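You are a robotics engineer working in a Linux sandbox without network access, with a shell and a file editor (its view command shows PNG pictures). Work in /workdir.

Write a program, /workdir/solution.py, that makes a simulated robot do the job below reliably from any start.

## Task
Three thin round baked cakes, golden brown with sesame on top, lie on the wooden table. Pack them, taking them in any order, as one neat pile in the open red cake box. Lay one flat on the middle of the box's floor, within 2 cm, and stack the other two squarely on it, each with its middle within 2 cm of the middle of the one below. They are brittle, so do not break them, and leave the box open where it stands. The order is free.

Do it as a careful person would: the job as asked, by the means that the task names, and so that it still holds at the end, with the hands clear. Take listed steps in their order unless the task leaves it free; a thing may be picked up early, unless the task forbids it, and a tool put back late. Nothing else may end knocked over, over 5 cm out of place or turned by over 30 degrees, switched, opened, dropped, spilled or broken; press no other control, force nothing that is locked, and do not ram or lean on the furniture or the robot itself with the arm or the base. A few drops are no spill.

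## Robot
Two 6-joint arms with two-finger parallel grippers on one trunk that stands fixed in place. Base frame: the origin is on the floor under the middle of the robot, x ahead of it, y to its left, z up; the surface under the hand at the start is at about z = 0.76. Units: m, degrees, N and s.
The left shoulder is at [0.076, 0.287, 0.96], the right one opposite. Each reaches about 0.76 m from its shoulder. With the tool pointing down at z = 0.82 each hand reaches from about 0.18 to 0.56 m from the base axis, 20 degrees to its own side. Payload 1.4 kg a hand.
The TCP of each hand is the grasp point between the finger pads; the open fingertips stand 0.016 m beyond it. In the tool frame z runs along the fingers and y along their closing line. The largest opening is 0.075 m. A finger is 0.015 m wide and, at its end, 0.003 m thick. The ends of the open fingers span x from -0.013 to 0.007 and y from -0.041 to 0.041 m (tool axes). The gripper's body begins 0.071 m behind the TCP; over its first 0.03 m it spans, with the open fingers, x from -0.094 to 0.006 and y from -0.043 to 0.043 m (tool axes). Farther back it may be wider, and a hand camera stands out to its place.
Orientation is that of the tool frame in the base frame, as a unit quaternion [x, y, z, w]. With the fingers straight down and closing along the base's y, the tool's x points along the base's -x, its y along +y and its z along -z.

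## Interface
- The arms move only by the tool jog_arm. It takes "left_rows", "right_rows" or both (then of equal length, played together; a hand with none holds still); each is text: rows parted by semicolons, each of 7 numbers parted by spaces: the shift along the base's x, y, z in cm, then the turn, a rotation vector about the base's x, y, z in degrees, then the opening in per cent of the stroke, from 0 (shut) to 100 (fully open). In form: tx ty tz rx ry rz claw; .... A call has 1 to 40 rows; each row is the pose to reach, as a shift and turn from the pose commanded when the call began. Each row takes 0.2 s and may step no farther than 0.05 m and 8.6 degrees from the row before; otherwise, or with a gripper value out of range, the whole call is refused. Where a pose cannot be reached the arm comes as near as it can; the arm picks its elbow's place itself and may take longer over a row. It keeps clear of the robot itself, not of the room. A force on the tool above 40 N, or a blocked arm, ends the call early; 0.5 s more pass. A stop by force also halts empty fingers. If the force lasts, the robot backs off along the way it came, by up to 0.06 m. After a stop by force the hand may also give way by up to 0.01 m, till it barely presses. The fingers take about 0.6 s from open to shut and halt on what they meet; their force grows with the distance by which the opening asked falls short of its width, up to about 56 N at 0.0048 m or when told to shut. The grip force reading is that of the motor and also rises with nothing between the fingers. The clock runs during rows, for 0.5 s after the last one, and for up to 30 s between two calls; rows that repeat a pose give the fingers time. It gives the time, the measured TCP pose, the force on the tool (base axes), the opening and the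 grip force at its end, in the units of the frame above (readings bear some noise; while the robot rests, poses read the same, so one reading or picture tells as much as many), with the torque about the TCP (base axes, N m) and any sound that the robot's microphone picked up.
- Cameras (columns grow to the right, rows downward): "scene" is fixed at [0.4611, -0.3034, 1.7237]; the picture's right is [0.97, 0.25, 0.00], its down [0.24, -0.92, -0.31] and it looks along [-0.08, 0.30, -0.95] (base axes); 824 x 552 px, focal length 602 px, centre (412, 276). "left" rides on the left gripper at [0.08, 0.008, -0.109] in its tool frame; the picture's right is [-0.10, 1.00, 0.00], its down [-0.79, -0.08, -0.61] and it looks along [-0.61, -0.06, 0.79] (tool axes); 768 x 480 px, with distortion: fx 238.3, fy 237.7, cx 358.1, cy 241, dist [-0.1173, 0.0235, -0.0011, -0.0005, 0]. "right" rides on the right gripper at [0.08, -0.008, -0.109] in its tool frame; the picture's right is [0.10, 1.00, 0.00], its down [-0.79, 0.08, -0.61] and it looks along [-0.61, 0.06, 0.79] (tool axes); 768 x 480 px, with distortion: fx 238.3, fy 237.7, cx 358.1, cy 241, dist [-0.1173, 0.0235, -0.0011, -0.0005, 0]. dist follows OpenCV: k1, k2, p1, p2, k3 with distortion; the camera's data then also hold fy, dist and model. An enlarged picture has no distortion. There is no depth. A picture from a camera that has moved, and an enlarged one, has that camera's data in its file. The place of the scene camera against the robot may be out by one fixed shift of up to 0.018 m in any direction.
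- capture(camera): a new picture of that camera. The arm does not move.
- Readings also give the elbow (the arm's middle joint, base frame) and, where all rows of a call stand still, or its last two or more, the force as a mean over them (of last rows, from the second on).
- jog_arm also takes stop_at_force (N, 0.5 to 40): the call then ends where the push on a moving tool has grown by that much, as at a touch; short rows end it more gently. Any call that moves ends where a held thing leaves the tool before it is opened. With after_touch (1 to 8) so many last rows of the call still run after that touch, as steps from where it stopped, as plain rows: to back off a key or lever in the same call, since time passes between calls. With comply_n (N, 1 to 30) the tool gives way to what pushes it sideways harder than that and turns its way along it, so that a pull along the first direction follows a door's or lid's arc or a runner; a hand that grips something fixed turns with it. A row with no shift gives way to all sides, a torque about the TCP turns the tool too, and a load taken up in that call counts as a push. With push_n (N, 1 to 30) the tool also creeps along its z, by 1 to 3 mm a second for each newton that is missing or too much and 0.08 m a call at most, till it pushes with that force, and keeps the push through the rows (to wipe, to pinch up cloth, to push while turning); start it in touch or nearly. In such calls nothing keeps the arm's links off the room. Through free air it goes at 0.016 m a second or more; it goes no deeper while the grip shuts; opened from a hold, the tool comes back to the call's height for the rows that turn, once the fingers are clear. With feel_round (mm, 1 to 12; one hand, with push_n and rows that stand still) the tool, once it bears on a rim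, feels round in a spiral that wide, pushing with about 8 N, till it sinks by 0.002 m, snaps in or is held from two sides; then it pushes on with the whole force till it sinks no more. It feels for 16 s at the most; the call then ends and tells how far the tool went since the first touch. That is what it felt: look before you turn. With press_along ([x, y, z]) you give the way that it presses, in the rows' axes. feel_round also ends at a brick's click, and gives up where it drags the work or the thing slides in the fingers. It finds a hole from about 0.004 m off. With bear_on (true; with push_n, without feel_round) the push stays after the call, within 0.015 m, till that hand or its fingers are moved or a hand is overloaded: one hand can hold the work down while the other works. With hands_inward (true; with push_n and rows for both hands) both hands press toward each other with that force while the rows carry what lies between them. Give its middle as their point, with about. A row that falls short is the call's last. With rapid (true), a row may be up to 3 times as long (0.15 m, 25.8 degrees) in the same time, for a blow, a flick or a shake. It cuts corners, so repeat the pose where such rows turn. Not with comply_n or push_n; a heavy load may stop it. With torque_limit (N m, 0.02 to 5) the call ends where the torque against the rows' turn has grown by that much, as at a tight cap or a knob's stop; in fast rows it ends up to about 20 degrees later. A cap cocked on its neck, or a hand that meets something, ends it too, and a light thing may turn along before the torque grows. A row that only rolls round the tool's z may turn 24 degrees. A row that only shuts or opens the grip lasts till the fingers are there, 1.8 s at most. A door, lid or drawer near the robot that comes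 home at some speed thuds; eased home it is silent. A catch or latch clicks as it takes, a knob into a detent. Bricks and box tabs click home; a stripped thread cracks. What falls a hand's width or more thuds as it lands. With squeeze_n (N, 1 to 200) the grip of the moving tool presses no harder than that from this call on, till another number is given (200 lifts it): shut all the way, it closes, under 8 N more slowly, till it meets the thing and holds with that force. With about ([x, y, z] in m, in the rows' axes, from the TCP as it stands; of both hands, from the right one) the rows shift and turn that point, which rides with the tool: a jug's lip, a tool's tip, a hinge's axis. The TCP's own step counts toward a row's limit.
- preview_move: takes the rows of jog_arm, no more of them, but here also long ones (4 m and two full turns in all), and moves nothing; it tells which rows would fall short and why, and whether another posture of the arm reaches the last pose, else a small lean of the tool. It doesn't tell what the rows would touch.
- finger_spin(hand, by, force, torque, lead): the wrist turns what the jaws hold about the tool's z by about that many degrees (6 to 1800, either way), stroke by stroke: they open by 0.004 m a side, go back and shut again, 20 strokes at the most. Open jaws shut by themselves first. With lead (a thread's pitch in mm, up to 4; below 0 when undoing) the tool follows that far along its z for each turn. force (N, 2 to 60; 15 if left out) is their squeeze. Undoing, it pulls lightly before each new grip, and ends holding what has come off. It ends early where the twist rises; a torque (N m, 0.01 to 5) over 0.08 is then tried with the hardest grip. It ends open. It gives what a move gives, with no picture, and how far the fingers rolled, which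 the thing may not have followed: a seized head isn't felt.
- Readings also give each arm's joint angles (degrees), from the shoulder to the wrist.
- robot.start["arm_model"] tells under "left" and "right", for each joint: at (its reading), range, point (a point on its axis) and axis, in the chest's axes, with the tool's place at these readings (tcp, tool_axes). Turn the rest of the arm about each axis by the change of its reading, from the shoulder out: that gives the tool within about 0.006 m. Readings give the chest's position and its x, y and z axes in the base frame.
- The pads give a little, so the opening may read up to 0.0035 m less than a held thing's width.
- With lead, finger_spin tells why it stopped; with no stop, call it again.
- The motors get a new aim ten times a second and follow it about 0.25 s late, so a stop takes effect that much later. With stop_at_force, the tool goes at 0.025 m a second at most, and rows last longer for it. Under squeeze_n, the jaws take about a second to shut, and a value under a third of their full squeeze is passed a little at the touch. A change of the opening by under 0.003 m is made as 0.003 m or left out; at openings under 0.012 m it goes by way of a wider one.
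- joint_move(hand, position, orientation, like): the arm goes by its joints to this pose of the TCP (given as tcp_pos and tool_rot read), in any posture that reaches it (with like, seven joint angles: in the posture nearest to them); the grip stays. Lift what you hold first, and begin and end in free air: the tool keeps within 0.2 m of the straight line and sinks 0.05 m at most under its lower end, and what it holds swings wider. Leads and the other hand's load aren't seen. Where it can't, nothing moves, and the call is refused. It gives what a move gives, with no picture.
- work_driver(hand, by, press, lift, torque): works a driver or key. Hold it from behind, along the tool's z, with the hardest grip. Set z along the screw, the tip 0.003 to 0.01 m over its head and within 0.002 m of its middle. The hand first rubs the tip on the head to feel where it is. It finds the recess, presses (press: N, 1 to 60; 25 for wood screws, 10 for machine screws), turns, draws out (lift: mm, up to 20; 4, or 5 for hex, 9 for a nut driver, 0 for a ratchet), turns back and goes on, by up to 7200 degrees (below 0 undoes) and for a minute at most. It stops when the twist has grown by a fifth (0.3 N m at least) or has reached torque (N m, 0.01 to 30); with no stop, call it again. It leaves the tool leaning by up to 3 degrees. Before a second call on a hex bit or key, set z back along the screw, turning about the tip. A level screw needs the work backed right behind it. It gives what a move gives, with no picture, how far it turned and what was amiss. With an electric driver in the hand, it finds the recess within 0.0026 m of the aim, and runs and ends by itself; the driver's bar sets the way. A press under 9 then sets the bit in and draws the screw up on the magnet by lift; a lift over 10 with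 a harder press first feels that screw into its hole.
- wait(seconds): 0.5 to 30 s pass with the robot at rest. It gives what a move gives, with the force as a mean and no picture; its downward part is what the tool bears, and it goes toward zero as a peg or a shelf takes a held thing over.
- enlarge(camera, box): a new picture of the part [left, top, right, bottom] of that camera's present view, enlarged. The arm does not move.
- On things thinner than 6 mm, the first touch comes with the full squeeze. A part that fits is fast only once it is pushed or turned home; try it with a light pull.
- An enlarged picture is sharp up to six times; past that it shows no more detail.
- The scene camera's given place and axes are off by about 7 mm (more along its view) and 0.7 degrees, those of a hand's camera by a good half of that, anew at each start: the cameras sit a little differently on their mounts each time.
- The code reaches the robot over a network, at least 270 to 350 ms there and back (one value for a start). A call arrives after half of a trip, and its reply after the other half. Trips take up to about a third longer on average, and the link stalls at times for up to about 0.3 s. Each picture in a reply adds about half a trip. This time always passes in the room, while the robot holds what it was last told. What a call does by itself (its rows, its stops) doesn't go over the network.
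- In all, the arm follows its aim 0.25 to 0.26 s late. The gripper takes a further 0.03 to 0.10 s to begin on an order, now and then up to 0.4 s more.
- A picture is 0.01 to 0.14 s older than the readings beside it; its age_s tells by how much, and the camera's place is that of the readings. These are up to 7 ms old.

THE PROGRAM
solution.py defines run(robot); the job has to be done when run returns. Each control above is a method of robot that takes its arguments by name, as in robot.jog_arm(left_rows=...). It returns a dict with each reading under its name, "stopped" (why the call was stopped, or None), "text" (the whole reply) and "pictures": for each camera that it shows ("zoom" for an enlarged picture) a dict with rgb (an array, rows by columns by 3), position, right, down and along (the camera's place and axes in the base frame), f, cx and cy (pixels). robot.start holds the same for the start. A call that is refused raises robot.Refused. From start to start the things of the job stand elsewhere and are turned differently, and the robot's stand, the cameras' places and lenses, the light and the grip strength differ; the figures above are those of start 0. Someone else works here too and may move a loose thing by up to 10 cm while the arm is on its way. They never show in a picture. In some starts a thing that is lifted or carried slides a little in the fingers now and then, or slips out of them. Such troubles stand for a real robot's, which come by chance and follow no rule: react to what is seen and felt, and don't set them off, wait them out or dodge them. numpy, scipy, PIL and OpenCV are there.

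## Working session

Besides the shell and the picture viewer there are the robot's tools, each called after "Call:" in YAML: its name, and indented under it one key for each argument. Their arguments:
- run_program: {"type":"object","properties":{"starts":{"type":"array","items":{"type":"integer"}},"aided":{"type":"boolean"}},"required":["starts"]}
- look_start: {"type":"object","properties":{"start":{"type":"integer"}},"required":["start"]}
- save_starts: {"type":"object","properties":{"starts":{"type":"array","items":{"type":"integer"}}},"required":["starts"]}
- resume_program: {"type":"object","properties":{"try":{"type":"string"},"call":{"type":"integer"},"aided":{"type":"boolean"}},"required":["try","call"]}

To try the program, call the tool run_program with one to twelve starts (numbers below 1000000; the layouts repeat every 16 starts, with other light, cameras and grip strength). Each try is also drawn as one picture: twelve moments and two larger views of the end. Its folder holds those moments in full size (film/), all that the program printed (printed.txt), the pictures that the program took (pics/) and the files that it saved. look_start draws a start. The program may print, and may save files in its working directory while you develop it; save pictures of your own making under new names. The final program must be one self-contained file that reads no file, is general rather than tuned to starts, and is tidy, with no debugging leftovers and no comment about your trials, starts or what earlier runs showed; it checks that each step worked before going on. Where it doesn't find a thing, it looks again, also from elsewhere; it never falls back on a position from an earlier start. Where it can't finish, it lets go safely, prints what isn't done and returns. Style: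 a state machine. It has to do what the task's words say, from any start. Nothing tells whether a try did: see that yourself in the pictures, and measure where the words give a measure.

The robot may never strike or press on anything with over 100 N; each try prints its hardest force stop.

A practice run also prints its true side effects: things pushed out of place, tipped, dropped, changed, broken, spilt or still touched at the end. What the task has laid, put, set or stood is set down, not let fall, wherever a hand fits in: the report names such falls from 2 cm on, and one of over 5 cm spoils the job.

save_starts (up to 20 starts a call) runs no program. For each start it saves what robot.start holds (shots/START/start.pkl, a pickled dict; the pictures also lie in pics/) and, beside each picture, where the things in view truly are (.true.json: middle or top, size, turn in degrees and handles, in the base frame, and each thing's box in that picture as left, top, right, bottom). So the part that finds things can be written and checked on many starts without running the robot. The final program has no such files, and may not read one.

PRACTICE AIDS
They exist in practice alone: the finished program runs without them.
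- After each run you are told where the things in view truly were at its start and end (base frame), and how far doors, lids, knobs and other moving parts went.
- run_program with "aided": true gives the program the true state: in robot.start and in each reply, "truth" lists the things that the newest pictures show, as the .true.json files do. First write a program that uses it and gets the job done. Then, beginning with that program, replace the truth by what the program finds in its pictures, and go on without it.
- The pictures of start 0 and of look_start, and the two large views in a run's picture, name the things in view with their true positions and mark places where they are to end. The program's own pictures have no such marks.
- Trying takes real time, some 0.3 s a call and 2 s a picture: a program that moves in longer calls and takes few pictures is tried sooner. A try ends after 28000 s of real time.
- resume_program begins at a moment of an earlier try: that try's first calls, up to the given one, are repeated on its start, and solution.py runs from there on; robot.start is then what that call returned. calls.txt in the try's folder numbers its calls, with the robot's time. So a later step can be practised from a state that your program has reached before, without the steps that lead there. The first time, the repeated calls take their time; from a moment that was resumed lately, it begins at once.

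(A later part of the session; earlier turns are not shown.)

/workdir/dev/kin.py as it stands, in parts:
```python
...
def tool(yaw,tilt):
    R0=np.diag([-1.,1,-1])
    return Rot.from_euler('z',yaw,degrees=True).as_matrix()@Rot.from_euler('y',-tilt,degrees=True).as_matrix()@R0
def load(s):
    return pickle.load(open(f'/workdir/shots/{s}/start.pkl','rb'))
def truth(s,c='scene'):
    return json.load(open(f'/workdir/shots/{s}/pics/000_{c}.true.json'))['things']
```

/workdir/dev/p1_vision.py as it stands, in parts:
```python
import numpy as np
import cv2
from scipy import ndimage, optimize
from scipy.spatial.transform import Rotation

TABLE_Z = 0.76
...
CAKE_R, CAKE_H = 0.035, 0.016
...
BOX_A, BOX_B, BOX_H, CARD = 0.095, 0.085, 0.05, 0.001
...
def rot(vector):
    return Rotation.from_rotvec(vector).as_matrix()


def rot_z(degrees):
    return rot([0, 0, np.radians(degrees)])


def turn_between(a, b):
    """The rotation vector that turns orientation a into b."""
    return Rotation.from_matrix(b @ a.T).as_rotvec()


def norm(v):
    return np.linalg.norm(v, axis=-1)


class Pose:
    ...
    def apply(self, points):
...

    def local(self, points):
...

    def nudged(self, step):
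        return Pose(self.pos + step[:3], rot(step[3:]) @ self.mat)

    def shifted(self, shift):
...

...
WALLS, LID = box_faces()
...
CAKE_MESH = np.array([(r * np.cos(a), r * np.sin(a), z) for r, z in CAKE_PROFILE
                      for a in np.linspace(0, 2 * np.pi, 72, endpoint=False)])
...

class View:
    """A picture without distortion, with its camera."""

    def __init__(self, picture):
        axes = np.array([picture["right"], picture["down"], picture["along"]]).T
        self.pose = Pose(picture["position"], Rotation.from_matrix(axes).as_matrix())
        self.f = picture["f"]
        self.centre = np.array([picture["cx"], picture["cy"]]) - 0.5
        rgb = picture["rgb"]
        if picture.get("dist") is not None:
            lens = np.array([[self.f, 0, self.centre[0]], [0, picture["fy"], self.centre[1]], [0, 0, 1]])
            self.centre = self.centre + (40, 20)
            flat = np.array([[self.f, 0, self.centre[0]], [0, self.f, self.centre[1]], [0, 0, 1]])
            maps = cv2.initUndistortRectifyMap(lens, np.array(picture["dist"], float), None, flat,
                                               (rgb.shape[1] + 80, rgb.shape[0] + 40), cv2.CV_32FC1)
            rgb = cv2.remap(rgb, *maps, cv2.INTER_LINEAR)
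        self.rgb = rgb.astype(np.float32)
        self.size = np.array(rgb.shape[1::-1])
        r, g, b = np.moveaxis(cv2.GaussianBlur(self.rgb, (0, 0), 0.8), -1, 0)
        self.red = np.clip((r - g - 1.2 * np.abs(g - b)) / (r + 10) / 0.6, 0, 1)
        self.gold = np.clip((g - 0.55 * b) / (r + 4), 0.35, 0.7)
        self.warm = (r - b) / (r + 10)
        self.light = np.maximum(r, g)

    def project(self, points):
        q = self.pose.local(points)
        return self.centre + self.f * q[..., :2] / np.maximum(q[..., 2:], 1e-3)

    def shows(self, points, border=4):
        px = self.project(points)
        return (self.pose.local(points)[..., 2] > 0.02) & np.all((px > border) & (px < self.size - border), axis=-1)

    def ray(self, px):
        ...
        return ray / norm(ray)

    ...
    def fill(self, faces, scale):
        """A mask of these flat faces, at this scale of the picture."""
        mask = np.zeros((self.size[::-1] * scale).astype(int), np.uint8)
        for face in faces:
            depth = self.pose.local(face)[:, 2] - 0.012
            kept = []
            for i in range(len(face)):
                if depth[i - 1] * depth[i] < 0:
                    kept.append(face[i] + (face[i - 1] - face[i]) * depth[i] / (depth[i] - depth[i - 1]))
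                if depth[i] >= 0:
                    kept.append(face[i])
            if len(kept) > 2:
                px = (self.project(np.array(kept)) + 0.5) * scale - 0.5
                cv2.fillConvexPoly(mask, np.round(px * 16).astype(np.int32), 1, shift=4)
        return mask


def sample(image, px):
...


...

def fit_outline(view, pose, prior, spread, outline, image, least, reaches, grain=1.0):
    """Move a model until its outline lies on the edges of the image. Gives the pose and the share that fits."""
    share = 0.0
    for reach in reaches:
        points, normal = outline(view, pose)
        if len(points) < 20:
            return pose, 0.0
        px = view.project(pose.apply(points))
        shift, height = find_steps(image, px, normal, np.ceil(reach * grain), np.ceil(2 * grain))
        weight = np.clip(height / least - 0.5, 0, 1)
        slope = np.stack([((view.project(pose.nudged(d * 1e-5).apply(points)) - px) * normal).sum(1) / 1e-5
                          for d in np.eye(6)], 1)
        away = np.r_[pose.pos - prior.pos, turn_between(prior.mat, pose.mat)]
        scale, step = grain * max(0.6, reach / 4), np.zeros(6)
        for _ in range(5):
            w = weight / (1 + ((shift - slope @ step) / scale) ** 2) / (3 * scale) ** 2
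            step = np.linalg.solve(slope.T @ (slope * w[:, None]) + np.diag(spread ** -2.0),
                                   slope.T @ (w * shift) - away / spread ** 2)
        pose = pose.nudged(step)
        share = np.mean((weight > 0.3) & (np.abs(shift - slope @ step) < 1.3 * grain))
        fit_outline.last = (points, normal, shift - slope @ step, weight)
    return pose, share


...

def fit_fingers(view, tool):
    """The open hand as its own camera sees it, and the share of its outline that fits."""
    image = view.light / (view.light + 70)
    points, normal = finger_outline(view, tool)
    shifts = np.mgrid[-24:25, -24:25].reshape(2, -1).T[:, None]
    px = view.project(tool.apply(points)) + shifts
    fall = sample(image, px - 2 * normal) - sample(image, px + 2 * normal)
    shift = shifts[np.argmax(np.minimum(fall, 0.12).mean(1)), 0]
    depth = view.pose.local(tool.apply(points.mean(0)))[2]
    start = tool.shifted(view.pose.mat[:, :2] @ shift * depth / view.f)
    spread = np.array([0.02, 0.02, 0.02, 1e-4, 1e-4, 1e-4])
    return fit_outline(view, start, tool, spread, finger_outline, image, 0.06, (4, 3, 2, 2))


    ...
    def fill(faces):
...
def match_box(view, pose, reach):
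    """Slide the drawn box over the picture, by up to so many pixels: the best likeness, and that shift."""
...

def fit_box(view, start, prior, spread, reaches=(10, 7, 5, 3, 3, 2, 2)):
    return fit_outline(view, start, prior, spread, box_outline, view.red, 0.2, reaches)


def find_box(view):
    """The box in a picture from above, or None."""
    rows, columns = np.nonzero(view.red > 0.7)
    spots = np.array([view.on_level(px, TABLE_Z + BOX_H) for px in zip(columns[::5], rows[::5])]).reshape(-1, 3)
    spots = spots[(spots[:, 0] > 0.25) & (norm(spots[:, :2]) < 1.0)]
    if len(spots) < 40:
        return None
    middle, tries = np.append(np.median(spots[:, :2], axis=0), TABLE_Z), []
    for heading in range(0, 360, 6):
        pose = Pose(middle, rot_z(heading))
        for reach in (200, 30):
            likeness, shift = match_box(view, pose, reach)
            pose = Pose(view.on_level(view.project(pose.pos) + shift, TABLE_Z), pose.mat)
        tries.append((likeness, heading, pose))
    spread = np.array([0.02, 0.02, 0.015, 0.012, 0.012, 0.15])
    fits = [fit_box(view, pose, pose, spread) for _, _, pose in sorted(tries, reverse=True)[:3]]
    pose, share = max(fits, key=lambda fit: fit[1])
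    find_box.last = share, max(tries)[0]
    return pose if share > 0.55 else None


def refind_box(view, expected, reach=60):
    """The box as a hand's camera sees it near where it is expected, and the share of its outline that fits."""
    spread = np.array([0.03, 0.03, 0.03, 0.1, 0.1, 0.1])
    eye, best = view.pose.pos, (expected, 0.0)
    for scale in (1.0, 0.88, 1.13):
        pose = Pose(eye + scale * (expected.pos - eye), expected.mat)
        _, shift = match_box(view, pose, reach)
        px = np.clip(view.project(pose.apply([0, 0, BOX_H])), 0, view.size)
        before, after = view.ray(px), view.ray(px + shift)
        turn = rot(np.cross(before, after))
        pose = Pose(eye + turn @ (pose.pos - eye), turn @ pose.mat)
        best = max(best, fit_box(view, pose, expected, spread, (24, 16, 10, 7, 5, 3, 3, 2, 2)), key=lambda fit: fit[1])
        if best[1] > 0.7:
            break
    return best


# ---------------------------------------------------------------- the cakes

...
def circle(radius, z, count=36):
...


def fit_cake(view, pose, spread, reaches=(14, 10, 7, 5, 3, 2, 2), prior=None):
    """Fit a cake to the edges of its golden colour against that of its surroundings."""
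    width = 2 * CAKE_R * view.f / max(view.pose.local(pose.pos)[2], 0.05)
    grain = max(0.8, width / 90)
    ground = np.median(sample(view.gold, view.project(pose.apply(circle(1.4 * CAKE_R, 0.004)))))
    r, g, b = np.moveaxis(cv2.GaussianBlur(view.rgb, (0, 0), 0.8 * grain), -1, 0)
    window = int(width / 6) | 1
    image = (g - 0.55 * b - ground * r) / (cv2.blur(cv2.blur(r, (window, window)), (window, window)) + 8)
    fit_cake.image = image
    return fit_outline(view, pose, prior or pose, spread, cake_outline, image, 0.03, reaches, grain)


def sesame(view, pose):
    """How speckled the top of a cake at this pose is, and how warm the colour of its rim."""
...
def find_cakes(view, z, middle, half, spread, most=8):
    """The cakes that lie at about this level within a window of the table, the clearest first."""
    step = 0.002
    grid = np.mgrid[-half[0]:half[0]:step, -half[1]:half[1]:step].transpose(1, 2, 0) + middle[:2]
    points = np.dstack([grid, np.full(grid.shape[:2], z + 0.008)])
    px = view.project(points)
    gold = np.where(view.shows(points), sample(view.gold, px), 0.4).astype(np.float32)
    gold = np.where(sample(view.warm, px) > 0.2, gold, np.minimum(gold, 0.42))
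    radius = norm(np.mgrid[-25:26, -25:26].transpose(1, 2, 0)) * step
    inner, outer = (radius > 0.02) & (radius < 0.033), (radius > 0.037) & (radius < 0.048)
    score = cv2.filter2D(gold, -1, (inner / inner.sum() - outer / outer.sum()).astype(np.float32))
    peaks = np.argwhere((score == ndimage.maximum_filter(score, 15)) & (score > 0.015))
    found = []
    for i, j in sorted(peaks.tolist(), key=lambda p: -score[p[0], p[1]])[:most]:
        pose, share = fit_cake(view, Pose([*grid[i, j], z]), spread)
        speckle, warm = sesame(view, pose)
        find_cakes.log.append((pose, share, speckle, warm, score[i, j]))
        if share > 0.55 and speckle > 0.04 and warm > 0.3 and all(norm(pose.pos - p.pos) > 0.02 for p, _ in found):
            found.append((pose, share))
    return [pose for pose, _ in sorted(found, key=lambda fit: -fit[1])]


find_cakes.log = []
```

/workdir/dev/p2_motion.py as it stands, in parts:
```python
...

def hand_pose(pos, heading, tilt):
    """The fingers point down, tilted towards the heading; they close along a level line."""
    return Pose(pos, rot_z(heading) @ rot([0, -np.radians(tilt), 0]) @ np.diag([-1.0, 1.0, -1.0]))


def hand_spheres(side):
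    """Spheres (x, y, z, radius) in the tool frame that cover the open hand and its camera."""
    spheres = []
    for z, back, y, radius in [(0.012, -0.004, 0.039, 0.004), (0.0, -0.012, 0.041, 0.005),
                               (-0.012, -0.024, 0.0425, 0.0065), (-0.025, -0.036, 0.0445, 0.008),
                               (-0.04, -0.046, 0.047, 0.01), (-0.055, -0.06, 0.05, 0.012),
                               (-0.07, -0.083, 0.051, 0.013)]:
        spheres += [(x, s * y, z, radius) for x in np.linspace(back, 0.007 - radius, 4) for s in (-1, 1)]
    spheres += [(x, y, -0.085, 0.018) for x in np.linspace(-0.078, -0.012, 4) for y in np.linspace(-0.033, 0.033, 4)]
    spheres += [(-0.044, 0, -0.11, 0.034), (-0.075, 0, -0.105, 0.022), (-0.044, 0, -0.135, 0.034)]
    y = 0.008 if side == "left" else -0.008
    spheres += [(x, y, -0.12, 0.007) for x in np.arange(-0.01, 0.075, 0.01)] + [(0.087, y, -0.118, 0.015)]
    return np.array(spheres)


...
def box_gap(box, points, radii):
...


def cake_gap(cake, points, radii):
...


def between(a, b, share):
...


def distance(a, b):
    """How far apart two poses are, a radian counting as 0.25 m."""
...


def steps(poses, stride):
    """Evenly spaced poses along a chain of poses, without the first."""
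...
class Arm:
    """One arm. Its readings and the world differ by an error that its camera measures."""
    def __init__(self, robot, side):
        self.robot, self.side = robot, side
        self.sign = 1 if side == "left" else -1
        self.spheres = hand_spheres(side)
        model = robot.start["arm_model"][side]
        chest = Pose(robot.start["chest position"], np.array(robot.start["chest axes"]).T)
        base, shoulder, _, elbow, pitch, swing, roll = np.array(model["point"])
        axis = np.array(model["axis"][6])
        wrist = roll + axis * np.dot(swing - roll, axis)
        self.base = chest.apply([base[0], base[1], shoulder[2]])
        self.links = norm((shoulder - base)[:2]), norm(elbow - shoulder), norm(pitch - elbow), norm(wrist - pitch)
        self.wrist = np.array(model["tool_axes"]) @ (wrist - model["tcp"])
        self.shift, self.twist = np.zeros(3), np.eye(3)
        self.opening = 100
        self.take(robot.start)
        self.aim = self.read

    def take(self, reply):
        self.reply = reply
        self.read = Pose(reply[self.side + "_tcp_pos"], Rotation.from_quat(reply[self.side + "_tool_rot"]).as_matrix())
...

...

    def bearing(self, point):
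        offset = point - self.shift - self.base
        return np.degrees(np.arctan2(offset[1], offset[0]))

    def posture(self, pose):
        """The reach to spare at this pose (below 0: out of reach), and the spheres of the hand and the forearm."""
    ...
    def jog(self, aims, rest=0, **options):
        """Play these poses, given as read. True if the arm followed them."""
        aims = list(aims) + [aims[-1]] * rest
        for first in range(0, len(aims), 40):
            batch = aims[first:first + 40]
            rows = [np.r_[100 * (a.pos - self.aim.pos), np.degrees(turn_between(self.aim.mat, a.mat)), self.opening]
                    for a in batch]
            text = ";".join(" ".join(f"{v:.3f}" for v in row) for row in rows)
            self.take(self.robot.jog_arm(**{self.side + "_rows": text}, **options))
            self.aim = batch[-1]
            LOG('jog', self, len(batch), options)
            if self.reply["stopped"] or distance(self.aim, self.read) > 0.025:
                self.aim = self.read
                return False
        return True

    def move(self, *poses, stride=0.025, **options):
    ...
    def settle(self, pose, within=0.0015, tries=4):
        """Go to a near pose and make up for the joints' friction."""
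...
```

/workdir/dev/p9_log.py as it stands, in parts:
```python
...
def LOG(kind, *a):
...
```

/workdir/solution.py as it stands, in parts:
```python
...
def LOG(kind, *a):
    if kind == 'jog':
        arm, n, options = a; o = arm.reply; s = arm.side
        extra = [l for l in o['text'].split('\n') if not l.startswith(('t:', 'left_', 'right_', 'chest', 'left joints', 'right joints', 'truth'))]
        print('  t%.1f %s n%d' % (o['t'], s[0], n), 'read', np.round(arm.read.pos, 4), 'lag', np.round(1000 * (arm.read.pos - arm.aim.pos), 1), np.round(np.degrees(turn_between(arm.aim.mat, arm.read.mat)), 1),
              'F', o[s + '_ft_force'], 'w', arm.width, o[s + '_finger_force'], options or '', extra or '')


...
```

```bash
cd /workdir/dev; python3 - <<'E'
s=open('p1_vision.py').read()
def rep(a,b):
    global s
    assert a in s, a
    s=s.replace(a,b,1)
rep('import numpy as np\nimport cv2\nfrom scipy import ndimage, optimize\n','import copy\n\nimport cv2\nimport numpy as np\nfrom scipy import ndimage\n')
rep('''        self.light = np.maximum(r, g)
''','''        self.light = np.maximum(r, g)
        self.hidden = (self.rgb.max(axis=2) == 0).astype(np.uint8) * (picture.get("dist") is not None)

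    def without(self, faces):
        """This view, less what these faces hide."""
        view = copy.copy(self)
        view.hidden = self.hidden | cv2.dilate(self.fill(faces, 1), np.ones((5, 5), np.uint8))
        return view
''')
rep('''        return (self.pose.local(points)[..., 2] > 0.02) & np.all((px > border) & (px < self.size - border), axis=-1)
''','''        inside = np.all((px > border) & (px < self.size - border), axis=-1)
        return inside & (self.pose.local(points)[..., 2] > 0.02) & (sample(self.hidden, px) == 0)
''')
rep('''"""A mask of these flat faces, at this scale of the picture."""''','''"""A mask of these convex faces or bodies, at this scale of the picture."""''')
rep('''cv2.fillConvexPoly(mask, np.round(px * 16).astype(np.int32), 1, shift=4)''','''cv2.fillConvexPoly(mask, cv2.convexHull(np.round(px * 16).astype(np.int32)), 1, shift=4)''')
rep('''def fit_outline(view, pose, prior, spread, outline, image, least, reaches, grain=1.0):
    """Move a model until its outline lies on the edges of the image. Gives the pose and the share that fits."""
    share = 0.0
''','''def fit_outline(view, pose, prior, spread, outline, image, least, reaches, grain=1.0, pivot=None):
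    """Move a model until its outline lies on the edges of the image. Gives the pose and the share that fits.

    The spread tells how far the model may be shifted from the prior, and turned about the pivot.
    """
    lever = np.eye(6)
    if pivot is not None:
        lever[:3, 3:] = np.cross(np.eye(3), prior.pos - pivot)
    stiffness, share = lever.T @ np.diag(spread ** -2.0) @ lever, 0.0
''')
rep('''            step = np.linalg.solve(slope.T @ (slope * w[:, None]) + np.diag(spread ** -2.0),
                                   slope.T @ (w * shift) - away / spread ** 2)
''','''            step = np.linalg.solve(slope.T @ (slope * w[:, None]) + stiffness, slope.T @ (w * shift) - stiffness @ away)
''')
rep('''        fit_outline.last = (points, normal, shift - slope @ step, weight)
''','')
rep('''def fit_box(view, start, prior, spread, reaches=(10, 7, 5, 3, 3, 2, 2)):
    return fit_outline(view, start, prior, spread, box_outline, view.red, 0.2, reaches)
''','''def fit_box(view, start, prior, spread, reaches=(10, 7, 5, 3, 3, 2, 2), pivot=None):
    return fit_outline(view, start, prior, spread, box_outline, view.red, 0.2, reaches, pivot=pivot)


def screens(box, eye, point):
    """The faces of the box that stand between the eye and the point."""
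    faces = [box.apply(face) for face in WALLS + LID]
    normals = [np.cross(face[1] - face[0], face[3] - face[0]) for face in faces]
    return [face for face, n in zip(faces, normals) if ((eye - face[0]) @ n) * ((point - face[0]) @ n) < 0]
''')
rep('''    find_box.last = share, max(tries)[0]
''','')
i=s.index('def refind_box'); j=s.index('# ---------------------------------------------------------------- the cakes')
s=s[:i]+'''def refind_box(view, expected, spread):
    """The box as a hand's camera sees it near where it is expected, and the share of its outline that fits."""
    eye, reaches = view.pose.pos, (16, 10, 7, 5, 3, 3, 2, 2)
    best = fit_box(view, expected, expected, spread, reaches, eye)
    for scale in (1.0, 0.88, 1.13):
        if best[1] > 0.8:
            break
        pose = Pose(eye + scale * (expected.pos - eye), expected.mat)
        _, shift = match_box(view, pose, 60)
        px = np.clip(view.project(pose.apply([0, 0, BOX_H])), 0, view.size)
        turn = rot(np.cross(view.ray(px), view.ray(px + shift)))
        pose = Pose(eye + turn @ (pose.pos - eye), turn @ pose.mat)
        best = max(best, fit_box(view, pose, expected, spread, (24,) + reaches, eye), key=lambda fit: fit[1])
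    return best


'''+s[j:]
rep('''    fit_cake.image = image
''','')
rep('''        find_cakes.log.append((pose, share, speckle, warm, score[i, j]))
''','')
rep('''

find_cakes.log = []
''','')
rep('''def fit_fingers(view, tool):''','''def finger_bodies(tool, width):
    corners = np.array([(x, width / 2 + y, z) for z, back, thick in [(0.016, -0.008, 0.004), (-0.07, -0.085, 0.028)]
                        for x in (back, 0.007) for y in (0, thick)])
    return [tool.apply(corners * (1, sign, 1)) for sign in (-1, 1)]


def fit_fingers(view, tool):''')
open('p1_vision.py','w').write(s)

s=open('p2_motion.py').read()
rep('''            LOG('jog', self, len(batch), options)
''','')
rep('''        self.shift, self.twist = np.zeros(3), np.eye(3)
''','''        self.shift, self.twist = np.zeros(3), np.eye(3)
        self.mount, self.gauged = None, False
''')
open('p2_motion.py','w').write(s)
E
cat > p3_plan.py <<'E'


# ---------------------------------------------------------------- planning

UP = np.array([0.0, 0.0, 1.0])
FINGER_CORNER = np.array([0.007, 0.0, 0.016])   # the lowest point of a tilted finger, in the tool frame
TIP_GAP, GRIP_DEPTH = 0.002, 0.002              # that corner holds a cake this far above its foot and past its middle
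RUN_UP = 0.025                                  # the fingers come down this far behind their grip, then slide in
CARRY_Z = TABLE_Z + BOX_H + 0.03                # the level of a carried cake's foot
PICK_TILT = 48                                  # beyond this the hand's camera comes too near the table
HELD = circle(CAKE_R - 0.008, 0.008, 12)

Grip = collections.namedtuple("Grip", "cost spot heading tilt")


def ahead(heading):
    return rot_z(heading)[:, 0]


def grip_pose(grip, back=0.0, up=0.0):
    """The hand that holds a cake at the grip's spot, drawn back and raised by so much."""
    mat = hand_pose(grip.spot, grip.heading, grip.tilt).mat
    corner = grip.spot + (TIP_GAP + up) * UP + (GRIP_DEPTH - back) * ahead(grip.heading)
    pose = Pose(corner - mat @ FINGER_CORNER, mat)
    return pose.shifted(UP * max(0.0, TABLE_Z + CAMERA[3] + 0.002 - pose.apply(CAMERA[:3])[2]))


def raised(grip, back=0.0):
    return grip_pose(grip, back, CARRY_Z - grip.spot[2])


def crowding(margin, least, plenty):
    """A cost that grows as a margin shrinks from plenty to the least that will do."""
    return np.inf if margin < least else (max(0.0, plenty - margin) / (plenty - least)) ** 2


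def room(arm, poses, box, cakes=(), held=None):
    """The least reach to spare, and the least gap to the box and the cakes, over these poses."""
    spare = gap = np.inf
    for pose in poses:
        reach, points, radii = arm.posture(pose)
        if held is not None:
            points = np.vstack([points, pose.apply(held.apply(HELD))])
            radii = np.r_[radii, np.full(len(HELD), 0.008)]
        spare = min(spare, reach)
        gap = min([gap, box_gap(box, points, radii)] + [cake_gap(cake, points, radii) for cake in cakes])
    return spare, gap


def plan_place(arm, box, spot, tilt, cakes, slack):
    """The best way to set a cake down at the spot, or up to the slack nearer to the arm."""
    bearing, best = arm.bearing(spot), Grip(np.inf, spot, 0, tilt)
    for short in np.unique([0, slack / 2, slack]):
        for turn in range(-36, 37, 6):
            grip = Grip(0, spot - short * ahead(bearing), bearing + turn, tilt)
            if arm.posture(grip_pose(grip))[0] < 0.003:
                continue
            spare, gap = room(arm, steps([raised(grip), grip_pose(grip)], 0.02) + [raised(grip)], box, cakes)
            cost = (crowding(spare, 0.003, 0.025) + 2 * crowding(gap, 0.003, 0.02) + (short / 0.015) ** 2
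                    + (turn / 90) ** 2 + (max(0, tilt - 35) / 30) ** 2)
            best = min(best, grip._replace(cost=cost), key=lambda g: g.cost)
    return best


def plan_pick(arm, box, spot, tilt, cakes):
    """The best way to take the cake at the spot, with the box in the camera's view if that can be."""
    bearing, best = arm.bearing(spot), Grip(np.inf, spot, 0, tilt)
    for turn in range(-72, 73, 6):
        grip = Grip(0, spot, bearing + turn, tilt)
        spare, gap = room(arm, [grip_pose(grip), grip_pose(grip, RUN_UP), raised(grip, RUN_UP), raised(grip)], box, cakes)
        sight = (box.pos - grip_pose(grip).apply(CAMERA[:3])) @ rot_z(grip.heading)
        aside = abs(np.degrees(np.arctan2(sight[1], sight[0])))
        cost = (crowding(spare, 0.003, 0.025) + 2 * crowding(gap, 0.003, 0.025) + (turn / 70) ** 2
                + min(0.5, (max(0, aside - 30) / 40) ** 2))
        best = min(best, grip._replace(cost=cost), key=lambda g: g.cost)
    return best


def plan_route(arm, start, goal, box, held=None):
    """Poses that lead to the goal round the box's lid, or None."""
    routes = [[goal]]
    for end, other in [(start, goal), (goal, start)]:
        bearing = arm.bearing(end.pos)
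        for back, aside, up, share in itertools.product((0.07, 0.14, 0.22), (-0.07, 0, 0.07), (0, 0.09), (0, 0.5)):
            via = Pose(end.pos + rot_z(bearing) @ (-back, aside, up), between(end, other, share).mat)
            routes.append([via, goal])
    routes += [[Pose(0.5 * (start.pos + goal.pos) + up * UP, between(start, goal, 0.5).mat), goal] for up in (0.08, 0.2)]
    lengths = [sum(distance(a, b) for a, b in zip([start] + route, route)) for route in routes]
    spare_at_ends, gap_at_ends = room(arm, [start, goal], box, held=held)
    best, least = None, np.inf
    for k in np.argsort(lengths):
        if lengths[k] >= least:
            break
        spare, gap = room(arm, steps([start] + routes[k], 0.02), box, held=held)
        cost = lengths[k] + crowding(spare, min(0.002, spare_at_ends - 0.004), 0.005) * 0.1 \
            + crowding(gap, min(0.008, gap_at_ends - 0.002), min(0.035, gap_at_ends)) * 0.5
        if cost < least:
            best, least = routes[k], cost
    return best
E
python3 - <<'E'
s=open('/workdir/dev/p1_vision.py').read()
s=s.replace('import copy\n','import collections\nimport copy\nimport itertools\n',1)
open('/workdir/dev/p1_vision.py','w').write(s)
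s=open('/workdir/dev/p2_motion.py').read()
s=s.replace('''def hand_pose(''','''CAMERA = np.array([0.087, 0.0, -0.118, 0.015])  # a sphere round the hand's camera, in the tool frame


def hand_pose(''',1).replace("[(0.087, y, -0.118, 0.015)]","[CAMERA + (0, y, 0, 0)]")
open('/workdir/dev/p2_motion.py','w').write(s)
E
cat > t15.py <<'E'
import time
exec(open('p1_vision.py').read()+open('p2_motion.py').read()+open('p3_plan.py').read())
from kin import load,truth
class R: pass
for s in range(16):
    r=R(); r.start=load(s); tr=truth(s); th=[t for t in tr if t['name']=='cake box' and 'top' in t][0]
    box=Pose([*th['top'][:2],0.76],rot_z(th['yaw'])); cakes=[np.array([*t['centre'][:2],0.76]) for t in tr if t['name']=='baked cake']
    t0=time.time(); print('start',s,len(cakes))
    for side in ('left','right'):
        a=Arm(r,side)
        pl=[plan_place(a,box,box.pos+(0,0,CARD),t,[],0.01) for t in (25,30,35,40,45,50,55)]
        b=min(pl,key=lambda g:g.cost)
        line='  %s '%side[0]+' '.join('%.1f'%g.cost for g in pl)
        if np.isfinite(b.cost):
            line+=' | t%d turn %d short %d room %s'%(b.tilt,b.heading-a.bearing(b.spot),1000*norm((b.spot-box.pos)[:2]),np.round(1000*np.array(room(a,steps([raised(b),grip_pose(b)],0.01),box))))
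            for c in cakes:
                g=plan_pick(a,box,c,min(b.tilt,PICK_TILT),[k for k in cakes if k is not c])
                line+=' | %.1f %d'%(g.cost,g.heading-a.bearing(c)) if np.isfinite(g.cost) else ' | --'
        print(line)
print(time.time()-t0)
E
python3 t15.py
```

```text
start 0 3
  l inf 0.2 0.0 0.0 0.1 0.4 0.8 | t35 turn 0 short 0 room [39. 27.] | 0.0 -6 | 0.2 -24 | --
  r inf inf 0.4 0.0 0.1 0.2 0.4 | t40 turn 0 short 0 room [34. 24.] | 0.5 12 | 0.0 -12 | 0.1 24
start 1 3
  l inf inf inf inf 0.6 0.2 0.4 | t50 turn 0 short 0 room [30. 23.] | 0.1 -18 | 0.0 0 | 0.3 24
  r inf inf inf inf inf inf inf
start 2 3
  l inf inf inf inf inf inf inf
  r inf inf inf inf inf inf 1.2 | t55 turn 0 short 4 room [10. 17.] | 0.1 -18 | 0.0 0 | 0.0 0
start 3 3
  l inf inf inf 1.6 0.5 0.3 0.6 | t50 turn -24 short 0 room [27. 18.] | 0.4 -41 | 0.0 6 | 0.5 0
  r inf inf inf inf inf inf 1.3 | t55 turn 6 short 0 room [ 8. 15.] | 0.4 -12 | 0.0 -6 | 0.3 36
start 4 3
  l inf inf inf inf inf 1.4 1.1 | t55 turn -24 short 0 room [13. 15.] | 0.0 0 | 0.0 6 | 0.5 0
  r inf inf inf inf inf 0.9 0.5 | t55 turn 6 short 0 room [26. 18.] | 0.3 -24 | 0.0 0 | 0.2 30
start 5 3
  l inf inf 0.5 0.0 0.1 0.3 0.5 | t40 turn 0 short 0 room [31. 20.] | 0.0 0 | 0.0 0 | --
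  r inf 0.8 0.0 0.0 0.1 0.3 0.7 | t35 turn 0 short 0 room [26. 31.] | 0.3 -30 | 0.0 -6 | 0.0 5
start 6 3
  l inf inf inf inf inf 0.7 0.4 | t55 turn 0 short 0 room [28. 20.] | 0.0 0 | 0.1 12 | 0.4 24
  r inf inf inf inf inf inf inf
start 7 3
  l inf inf inf inf inf inf 1.5 | t55 turn 12 short 5 room [ 7. 16.] | 0.0 0 | 0.1 6 | 0.5 18
  r inf inf inf inf inf inf inf
start 8 3
  l 0.3 0.0 0.0 0.0 0.1 0.4 0.8 | t30 turn 0 short 0 room [36. 24.] | 0.0 -6 | 0.0 6 | --
  r inf inf 0.7 0.0 0.1 0.4 0.7 | t40 turn 0 short 0 room [28. 22.] | 0.4 -18 | 0.0 -6 | 0.0 0
start 9 3
  l inf inf inf inf inf 2.5 2.0 | t55 turn 18 short 0 room [11.  8.] | 0.0 0 | 0.0 6 | 0.2 24
  r inf inf inf inf 1.9 0.8 0.7 | t55 turn -18 short 0 room [26. 14.] | 0.1 -18 | 0.1 -12 | 0.0 0
start 10 3
  l inf inf inf 1.4 0.3 0.3 0.7 | t50 turn -12 short 0 room [35. 21.] | 0.0 0 | 0.0 12 | 0.8 6
  r inf inf inf 1.5 0.4 0.3 0.5 | t50 turn 18 short 0 room [32. 19.] | 0.1 -12 | 0.0 -12 | 0.0 0
start 11 3
  l inf inf inf inf 1.0 0.4 0.5 | t50 turn -12 short 0 room [22. 17.] | 0.0 0 | 0.0 0 | 0.6 6
  r inf inf 0.8 0.0 0.1 0.3 0.7 | t40 turn 0 short 0 room [27. 28.] | 0.2 -24 | 0.0 0 | 0.0 0
start 12 3
  l inf inf inf inf inf 3.6 1.8 | t55 turn 30 short 0 room [14.  8.] | 0.1 -18 | 0.0 6 | 0.3 30
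  r inf inf inf 0.5 0.1 0.3 0.4 | t45 turn 0 short 0 room [31. 20.] | 0.2 -18 | 0.0 0 | 0.1 24
start 13 3
  l inf inf inf inf 1.8 0.6 0.6 | t50 turn 30 short 0 room [22. 15.] | 0.0 0 | 0.1 18 | 1.5 0
  r inf inf inf inf 1.1 0.3 0.5 | t50 turn -6 short 0 room [21. 18.] | 0.4 -42 | 0.0 -6 | 0.3 36
start 14 3
  l 0.1 0.0 0.0 0.0 0.1 0.2 0.4 | t30 turn 0 short 0 room [45. 24.] | 0.0 -6 | 1.6 -11 | --
  r 3.2 inf inf inf inf inf inf | t25 turn -36 short 5 room [6. 3.] | 0.3 -30 | 0.6 -12 | 0.0 0
start 15 3
  l inf inf inf 0.3 0.1 0.2 0.4 | t45 turn 0 short 0 room [34. 23.] | 0.0 0 | 0.1 18 | --
  r inf inf 0.7 0.0 0.1 0.4 0.8 | t40 turn 0 short 0 room [28. 21.] | 0.0 -12 | 0.0 0 | 0.0 12
1.1832177639007568
```

```bash
cd /workdir/dev; cat > p4_job.py <<'E'


# ---------------------------------------------------------------- the job

CAKES = 3
SQUEEZE = 4.5                 # N: enough to carry a cake, too little to mark it
HOLD_WIDTH = 0.058            # the fingers stand at least this wide round a cake
FIRST_LOOK = np.array([0.03, 0.03, 0.03, 0.1, 0.1, 0.1])
NEXT_LOOK = np.array([0.008, 0.008, 0.008, 0.025, 0.025, 0.025])


def level_spread(aside, height):
    return np.array([aside, aside, height, 0.005, 0.005, 0.005])


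class Job:
    """Each state is a method that returns the next state, or None at the end."""

    def __init__(self, robot):
        self.robot = robot
        self.arms = [Arm(robot, "left"), Arm(robot, "right")]
        self.box = self.scene_lift = None
        self.loose, self.pile = [], []
        self.arm = self.pick = self.place = self.held = None
        self.rounds = 0

    def run(self):
        state = self.survey
        while state:
            state = state()

    # ------------------------------------------------------------ looking

    def scene(self):
        view = View(self.robot.capture(camera="scene")["pictures"]["scene"])
        view.pose = view.pose.shifted(UP * (self.scene_lift or 0.0))
        return view

    def glance(self):
        """A picture from the working hand, placed in the world as well as is known."""
        arm = self.arm
        reply = self.robot.capture(camera=arm.side)
        arm.take(reply)
        view = View(reply["pictures"][arm.side])
        if arm.mount is None:
            seen, share = fit_fingers(view, arm.read)
            arm.mount = arm.read.local(seen.pos) if share > 0.8 else None
        eye = arm.read.local(view.pose.pos) - (0 if arm.mount is None else arm.mount)
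        view.pose = Pose(arm.pose.apply(eye), arm.twist @ view.pose.mat)
        return view.without(finger_bodies(arm.pose, arm.width))

    def take_bearings(self, view):
        """Correct the arm's error, and the view's place with it, by where the box shows. True if it does."""
        arm = self.arm
        seen, share = refind_box(view, self.box, NEXT_LOOK if arm.gauged else FIRST_LOOK)
        turn = self.box.mat @ seen.mat.T
        hand = self.box.apply(seen.local(arm.pose.pos))
        if share < 0.55 or norm(hand - arm.pose.pos) > (0.025 if arm.gauged else 0.07):
            return False
        arm.shift, arm.twist = hand - arm.read.pos, turn @ arm.twist
        view.pose = Pose(self.box.apply(seen.local(view.pose.pos)), turn @ view.pose.mat)
        return True

    def clear_of_box(self, view, point):
        return view.without(screens(self.box, view.pose.pos, point + 0.008 * UP))

    # ------------------------------------------------------------ moving

    def travel(self, arm, goal, **options):
        route = plan_route(arm, arm.pose, goal, self.box, self.held) if self.box else [goal]
        return route is not None and arm.move(*route, **options)

    def park(self):
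        for arm in self.arms:
            home = hand_pose([0.27, arm.sign * 0.52, 1.0], arm.sign * 40, 15)
            if distance(arm.pose, home) > 0.06:
                self.travel(arm, home, stride=0.035)

    def holds(self):
        return HOLD_WIDTH < self.arm.width < 0.0735

    # ------------------------------------------------------------ states

    def survey(self):
        self.rounds += 1
        if self.rounds > 8:
            return self.give_up("too many tries")
        self.park()
        view = self.scene()
        if self.box is None:
            box = find_box(view)
            if box is None:
                return self.survey
            self.scene_lift = TABLE_Z - box.pos[2]
            view.pose = view.pose.shifted(UP * self.scene_lift)
            self.box = Pose([*box.pos[:2], TABLE_Z], rot_z(box.heading))
        found = find_cakes(view, TABLE_Z, np.array([0.55, 0.0]), (0.35, 0.6), level_spread(0.01, 0.002), most=12)
        self.loose = [np.append(cake.pos[:2], TABLE_Z) for cake in found
                      if np.any(np.abs(self.box.local(cake.pos)[:2]) > (BOX_A, BOX_B))]
        if len(self.pile) == CAKES:
            return None
        return self.plan if self.loose else self.survey

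    def plan(self):
        spot = self.pile[-1] + CAKE_H * UP if self.pile else self.box.pos + CARD * UP
        if self.pile:
            spot[:2] += 0.3 * (self.box.pos - spot)[:2]
        best = (np.inf,)
        for arm in self.arms:
            for tilt in range(25, 56, 5):
                place = plan_place(arm, self.box, spot, tilt, self.loose, 0.006 if self.pile else 0.01)
                for cake in self.loose:
                    if place.cost < best[0]:
                        pick = plan_pick(arm, self.box, cake, min(tilt, PICK_TILT), [c for c in self.loose if c is not cake])
                        cost = place.cost + pick.cost + 0.2 * (not arm.gauged)
                        best = min(best, (cost, arm, pick, place), key=lambda option: option[0])
        if not np.isfinite(best[0]):
            return self.give_up("no arm reaches")
        _, self.arm, self.pick, self.place = best
        return self.approach if self.arm.gauged else self.gauge

    def gauge(self):
        arm = self.arm
        bearing = arm.bearing(self.box.pos)
        self.travel(arm, hand_pose(self.box.pos - 0.2 * ahead(bearing) + 0.17 * UP, bearing, 40), stride=0.035)
        view = self.glance()
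        arm.gauged = self.take_bearings(view) and arm.mount is not None
        return self.plan if arm.gauged else self.survey

    def approach(self):
        arm = self.arm
        if not self.travel(arm, raised(self.pick, RUN_UP), stride=0.03):
            return self.survey
        view = self.glance()
        self.take_bearings(view)
        spot = self.pick.spot
        found = find_cakes(self.clear_of_box(view, spot), spot[2], spot, (0.06, 0.06), level_spread(0.01, 0.004), most=3)
        found = [cake for cake in found if norm((cake.pos - spot)[:2]) < 0.025]
        if not found:
            return self.survey
        self.pick = self.pick._replace(spot=np.append(found[0].pos[:2], spot[2]))
        return self.straddle

    def straddle(self):
        arm = self.arm
        for back, up in [(RUN_UP, 0.02), (RUN_UP, 0.002), (0.0, 0.0)]:
            goal = grip_pose(self.pick, back, up)
            if not arm.move(goal, stride=0.008 if up < 0.01 else 0.015):
                return self.withdraw
            arm.settle(goal)
            spot = self.pick.spot
            cake, share = fit_cake(self.clear_of_box(self.glance(), spot), Pose(spot), level_spread(0.005, 0.004))
            if share < 0.5 or norm(cake.pos - spot) > 0.015:
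                return self.withdraw
            arm.shift = arm.shift + (spot[2] - cake.pos[2]) * UP
            self.pick = self.pick._replace(spot=np.append(cake.pos[:2], spot[2]))
        arm.settle(grip_pose(self.pick), within=0.002, tries=2)
        return self.grasp

    def grasp(self):
        arm = self.arm
        arm.grip(0, squeeze_n=SQUEEZE)
        if not self.holds():
            return self.withdraw
        self.held = Pose(arm.pose.local(self.pick.spot) * (1, 0, 1), arm.pose.mat.T)
        arm.move(grip_pose(self.pick, up=0.02), stride=0.007)
        if not self.holds():
            return self.withdraw
        return self.carry

    def carry(self):
        arm = self.arm
        arm.move(raised(self.pick), stride=0.015)
        if not self.holds() or not self.travel(arm, raised(self.place), stride=0.02) or not self.holds():
            return self.withdraw
        return self.align

    def align(self):
        arm = self.arm
        for _ in range(3):
            view = self.glance()
            if not self.holds():
                return self.withdraw
            hand = arm.pose
            prior = Pose(hand.apply(self.held.pos), hand.mat @ self.held.mat)
            cake, share = fit_cake(view, prior, np.array([0.004, 0.004, 0.004, 0.1, 0.1, 0.01]))
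            if share > 0.5:
                self.held = Pose(hand.local(cake.pos), hand.mat.T @ cake.mat)
            self.take_bearings(view.without([cake.apply(CAKE_MESH)]))
            goal = self.release_pose()
            goal = goal.shifted((CARRY_Z - self.place.spot[2]) * UP)
            if distance(arm.pose, goal) < 0.004:
                break
            arm.settle(goal)
        return self.lower

    def release_pose(self):
        pose = grip_pose(self.place)
        miss = self.place.spot - pose.apply(self.held.pos)
        return pose.shifted([miss[0], miss[1], max(miss[2], -0.003)])

    def lower(self):
        arm = self.arm
        goal = self.release_pose()
        above = goal.shifted(0.012 * UP)
        arm.move(above, stride=0.01)
        arm.settle(above, within=0.002, tries=3)
        if not self.holds():
            return self.withdraw
        arm.jog(steps([arm.aim, arm.aim.shifted(goal.pos - arm.pose.pos - 0.002 * UP)], 0.004), rest=1)
        arm.settle(goal.shifted(-0.002 * UP), within=0.003, tries=1)
        return self.release

    def release(self):
        arm = self.arm
        self.laid = np.append(arm.pose.apply(self.held.pos)[:2], self.place.spot[2])
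        arm.grip(100)
        self.held = None
        arm.jog(steps([arm.aim, arm.aim.shifted(0.035 * UP)], 0.007))
        arm.move(raised(self.place).shifted(0.03 * UP), stride=0.015)
        return self.inspect

    def inspect(self):
        view = self.glance()
        self.take_bearings(view)
        cake, share = fit_cake(self.clear_of_box(view, self.laid), Pose(self.laid), level_spread(0.008, 0.002))
        self.pile.append(np.append(cake.pos[:2], self.laid[2]))
        return self.survey

    def withdraw(self):
        arm = self.arm
        arm.grip(100)
        self.held = None
        arm.move(arm.pose.shifted(max(0.0, CARRY_Z + 0.02 - arm.pose.pos[2]) * UP), stride=0.012)
        return self.survey

    def give_up(self, reason):
        print(f"Not done: {reason}; {len(self.pile)} of {CAKES} cakes lie in the pile.")


def run(robot):
    Job(robot).run()
E
cat > p9_log.py <<'E'


import pickle, functools, time, traceback
np.set_printoptions(precision=1, suppress=True, linewidth=200)
_log = open('log.txt', 'w', buffering=1)
_n = [0]; _job = [None]; _depth = [0]
def P(*a): print(*a, file=_log)
def mm(v): return np.round(1000 * np.asarray(v, float), 1)
def _wrap(owner, name, after):
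    f = owner[name] if isinstance(owner, dict) else getattr(owner, name)
    @functools.wraps(f)
    def g(*a, **k):
        r = f(*a, **k); after(r, *a, **k); return r
    if isinstance(owner, dict): owner[name] = g
    else: setattr(owner, name, g)
def _truth(o):
    tr = o.get('truth')
    if not tr: return ''
    tr = tr['things'] if isinstance(tr, dict) else tr
    return ' '.join('%s/%s' % (mm(t['centre']), t.get('tilt')) for t in tr if t['name'] == 'baked cake')
def _jog(r, arm, aims, rest=0, **options):
    o = arm.reply; s = arm.side
    extra = [l for l in o['text'].split('\n') if l and not l.startswith(('t:', 'left_', 'right_', 'chest', 'left joints', 'right joints', 'truth'))]
    P('  t%.1f %s n%d' % (o['t'], s[0], len(aims)), '' if r else 'FAIL', 'at', mm(arm.pose.pos), 'lag', mm(arm.read.pos - aims[-1].pos), np.degrees(turn_between(aims[-1].mat, arm.read.mat)),
      'F', o[s + '_ft_force'], 'w', arm.width, o[s + '_finger_force'], options or '', extra or '')
_wrap(Arm, 'jog', _jog)
def _overlay(tag, view, pose, outline, crop):
    pts, n = outline(view, pose); im = view.rgb.astype(np.uint8).copy()
    im[view.hidden > 0] = im[view.hidden > 0] // 2 + np.array([0, 0, 50], np.uint8)
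    k = 1; o = np.zeros(2)
    if crop:
        allp = view.project(pose.apply(CAKE_MESH)); c = allp.mean(0); r = np.ptp(allp, axis=0).max() * 0.85; k = 200 / r; o = c - (r, 0.7 * r)
        im = cv2.warpAffine(im, np.array([[k, 0, -k * o[0]], [0, k, -k * o[1]]]), (400, 280), flags=cv2.INTER_CUBIC)
    if len(pts):
        for u in view.project(pose.apply(pts))[::2]: cv2.circle(im, tuple(np.round(k * (u - o)).astype(int).tolist()), 1, (0, 255, 0), -1)
    _n[0] += 1; name = 'o%03d_%s.jpg' % (_n[0], tag)
    cv2.putText(im, name, (4, 14), 0, 0.5, (255, 255, 0)); cv2.imwrite(name, im[..., ::-1]); return name
def _cake(r, view, pose, spread, *a, **k):
    if view.f > 400 and _job[0].state == 'survey': return
    P('    cake', mm(r[0].pos), 'moved', mm(r[0].pos - pose.pos), 'lean %.1f share %.2f' % (r[0].lean, r[1]), 'ses %.3f %.2f' % sesame(view, r[0]), _overlay(_job[0].state, view, r[0], cake_outline, True))
_wrap(globals(), 'fit_cake', _cake)
def _box(r, view, expected, spread):
    P('    box share %.2f' % r[1], 'hand moves', mm(expected.apply(r[0].local(_job[0].arm.pose.pos)) - _job[0].arm.pose.pos), np.degrees(turn_between(r[0].mat, expected.mat)), _overlay('box', view, r[0], box_outline, False))
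_wrap(globals(), 'refind_box', _box)
def _take(r, job, view):
    P('    bearings', r, 'shift', mm(job.arm.shift), 'twist', np.degrees(turn_between(np.eye(3), job.arm.twist)), 'mount', None if job.arm.mount is None else mm(job.arm.mount), _truth(job.arm.reply))
_wrap(Job, 'take_bearings', _take)
def _run(self):
    _job[0] = self; state = self.survey
    while state:
        self.state = state.__name__; P('==', self.state); t0 = time.process_time()
        state = state()
        if self.state == 'survey': P('   box', self.box and (mm(self.box.pos), round(self.box.heading)), 'loose', [mm(c) for c in self.loose], 'pile', [mm(c) for c in self.pile])
        if self.state == 'plan' and self.pick: P('   cpu %.1f' % (time.process_time() - t0), self.arm.side, *['%.2f %s hd %.0f tilt %d |' % (g.cost, mm(g.spot), g.heading, g.tilt) for g in (self.pick, self.place)])
        if self.state in ('grasp', 'align') and self.held: P('   held', mm(self.held.pos))
Job.run = _run
E
cat > build.sh <<'E'
cd /workdir/dev
if [ "$1" = final ]; then cat p1_vision.py p2_motion.py p3_plan.py p4_job.py > ../solution.py
else cat p1_vision.py p2_motion.py p3_plan.py p4_job.py p9_log.py $1 > ../solution.py; fi
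python3 -m py_compile ../solution.py && python3 -m pyflakes ../solution.py 2>/dev/null | head
E
sh build.sh
```

```text
(no output)
```

Call:
run_program:
  starts: [15]
  aided: true

```text
start 15: the program crashed; ended at 14 s after 5 calls; force stops 0; side effects: none; picture: runs/009_start15/film.png
truly, at the start (base frame, m): baked cake middle [0.336, 0.041, 0.768], turned -75.0 degrees; cake box top [0.613, -0.016, 0.761], turned -32.0 degrees; baked cake middle [0.377, -0.12, 0.768], turned 75.0 degrees; baked cake middle [0.483, -0.283, 0.768], turned -125.0 degrees; cake box middle [0.613, -0.016, 0.785], turned -32.0 degrees; cake box lid middle [0.665, 0.067, 0.903], turned to 98.1 degrees (shut 0.0, open 105.0)
truly, at the end (base frame, m): baked cake middle [0.336, 0.041, 0.768], turned -75.0 degrees; cake box top [0.613, -0.016, 0.761], turned -32.0 degrees; baked cake middle [0.377, -0.12, 0.768], turned 75.0 degrees; baked cake middle [0.483, -0.283, 0.768], turned -125.0 degrees; cake box middle [0.613, -0.016, 0.785], turned -32.0 degrees; cake box lid middle [0.665, 0.067, 0.903], turned to 98.1 degrees (shut 0.0, open 105.0); dough log middle [0.613, 0.56, 0.775]; dough log middle [0.607, 0.631, 0.776]; dough tray middle [0.632, 0.464, 0.776], turned 6.0 degrees
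truly, parts that move: cake box lid turns from 0 (shut) to 105 (open) degrees: 98.1 at the start, 98.1 to 98.1 on the way, 98.1 at the end
Traceback (most recent call last):
  File "solution.py", line 894, in run
    Job(robot).run()
    ~~~~~~~~~~~~~~^^
  File "solution.py", line 946, in _run
    state = state()
  File "solution.py", line 778, in gauge
    view = self.glance()
  File "solution.py", line 695, in glance
    arm.take(reply)
    ~~~~~~~~^^^^^^^
  File "solution.py", line 482, in take
    self.read = Pose(reply[self.side + "_tcp_pos"], Rotation.from_quat(reply[self.side + "_tool_rot"]).as_matrix())
                     ~~~~~^^^^^^^^^^^^^^^^^^^^^^^^
KeyError: 'right_tcp_pos'
```

```bash
cd /workdir/dev; python3 - <<'E'
def edit(f,*pairs):
    s=open(f).read()
    for a,b in pairs:
        assert a in s,(f,a)
        s=s.replace(a,b,1)
    open(f,'w').write(s)
open('ed.py','w').write('''def edit(f,*pairs):
    s=open('/workdir/dev/'+f).read()
    for a,b in pairs:
        assert a in s,(f,a)
        s=s.replace(a,b,1)
    open('/workdir/dev/'+f,'w').write(s)
''')
edit('p1_vision.py',('''    def nudged(self, step):''','''    def __matmul__(self, other):
        return Pose(self.apply(other.pos), self.mat @ other.mat)

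    def inverse(self):
        return Pose(-self.pos @ self.mat, self.mat.T)

    def nudged(self, step):'''),
('''        axes = np.array([picture["right"], picture["down"], picture["along"]]).T
        self.pose = Pose(picture["position"], Rotation.from_matrix(axes).as_matrix())
''','''        self.pose = camera_pose(picture)
'''),
('''class View:''','''def camera_pose(picture):
    axes = np.array([picture["right"], picture["down"], picture["along"]]).T
    return Pose(picture["position"], Rotation.from_matrix(axes).as_matrix())


class View:'''))
edit('p2_motion.py',('''        self.aim = self.read

''','''        self.aim = self.read
        self.eye = self.read.inverse() @ camera_pose(robot.start["pictures"][side])

'''),
('''    def bearing(self''','''    def glance(self):
        """A picture from this hand, placed in the world as well as is known, less what the fingers hide."""
        view = View(self.robot.capture(camera=self.side)["pictures"][self.side])
        self.read = view.pose @ self.eye.inverse()
        if self.mount is None:
            seen, share = fit_fingers(view, self.read)
            self.mount = self.read.local(seen.pos) if share > 0.8 else None
        view.pose = self.pose @ (self.eye if self.mount is None else self.eye.shifted(-self.mount))
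        return view.without(finger_bodies(self.pose, self.width))

    def bearing(self'''))
s=open('p4_job.py').read()
i=s.index('    def glance'); j=s.index('    def take_bearings')
s=(s[:i]+s[j:]).replace('self.glance()','self.arm.glance()')
open('p4_job.py','w').write(s)
edit('p4_job.py',('''        turn = self.box.mat @ seen.mat.T
        hand = self.box.apply(seen.local(arm.pose.pos))
''','''        correction = self.box @ seen.inverse()
        hand = correction.apply(arm.pose.pos)
'''),('''turn @ arm.twist
        view.pose = Pose(self.box.apply(seen.local(view.pose.pos)), turn @ view.pose.mat)''','''correction.mat @ arm.twist
        view.pose = correction @ view.pose'''),
('''            prior = Pose(hand.apply(self.held.pos), hand.mat @ self.held.mat)
            cake, share = fit_cake(view, prior,''','''            cake, share = fit_cake(view, hand @ self.held,'''),
('Pose(hand.local(cake.pos), hand.mat.T @ cake.mat)','hand.inverse() @ cake'))
E
sh build.sh
```

```text
(no output)
```

Call:
run_program:
  starts: [15]
  aided: true

```text
start 15: the program ran to its end; ended at 165 s after 97 calls; force stops 0; side effects: none; picture: runs/010_start15/film.png
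truly, at the start (base frame, m): baked cake middle [0.336, 0.041, 0.768], turned -75.0 degrees; cake box top [0.613, -0.016, 0.761], turned -32.0 degrees; baked cake middle [0.377, -0.12, 0.768], turned 75.0 degrees; baked cake middle [0.483, -0.283, 0.768], turned -125.0 degrees; cake box middle [0.613, -0.016, 0.785], turned -32.0 degrees; cake box lid middle [0.665, 0.067, 0.903], turned to 98.1 degrees (shut 0.0, open 105.0)
truly, at the end (base frame, m): baked cake middle [0.616, -0.014, 0.77], turned 72.0 degrees; cake box top [0.613, -0.016, 0.761], turned -32.0 degrees; baked cake middle [0.615, -0.014, 0.786], turned -110.0 degrees; baked cake middle [0.618, -0.014, 0.801], turned -89.0 degrees; dough log middle [0.613, 0.56, 0.775]; dough log middle [0.607, 0.631, 0.776]; dough tray middle [0.632, 0.464, 0.776], turned 6.0 degrees
truly, parts that move: cake box lid turns from 0 (shut) to 105 (open) degrees: 98.1 at the start, 98.1 to 98.1 on the way, 98.1 at the end
```

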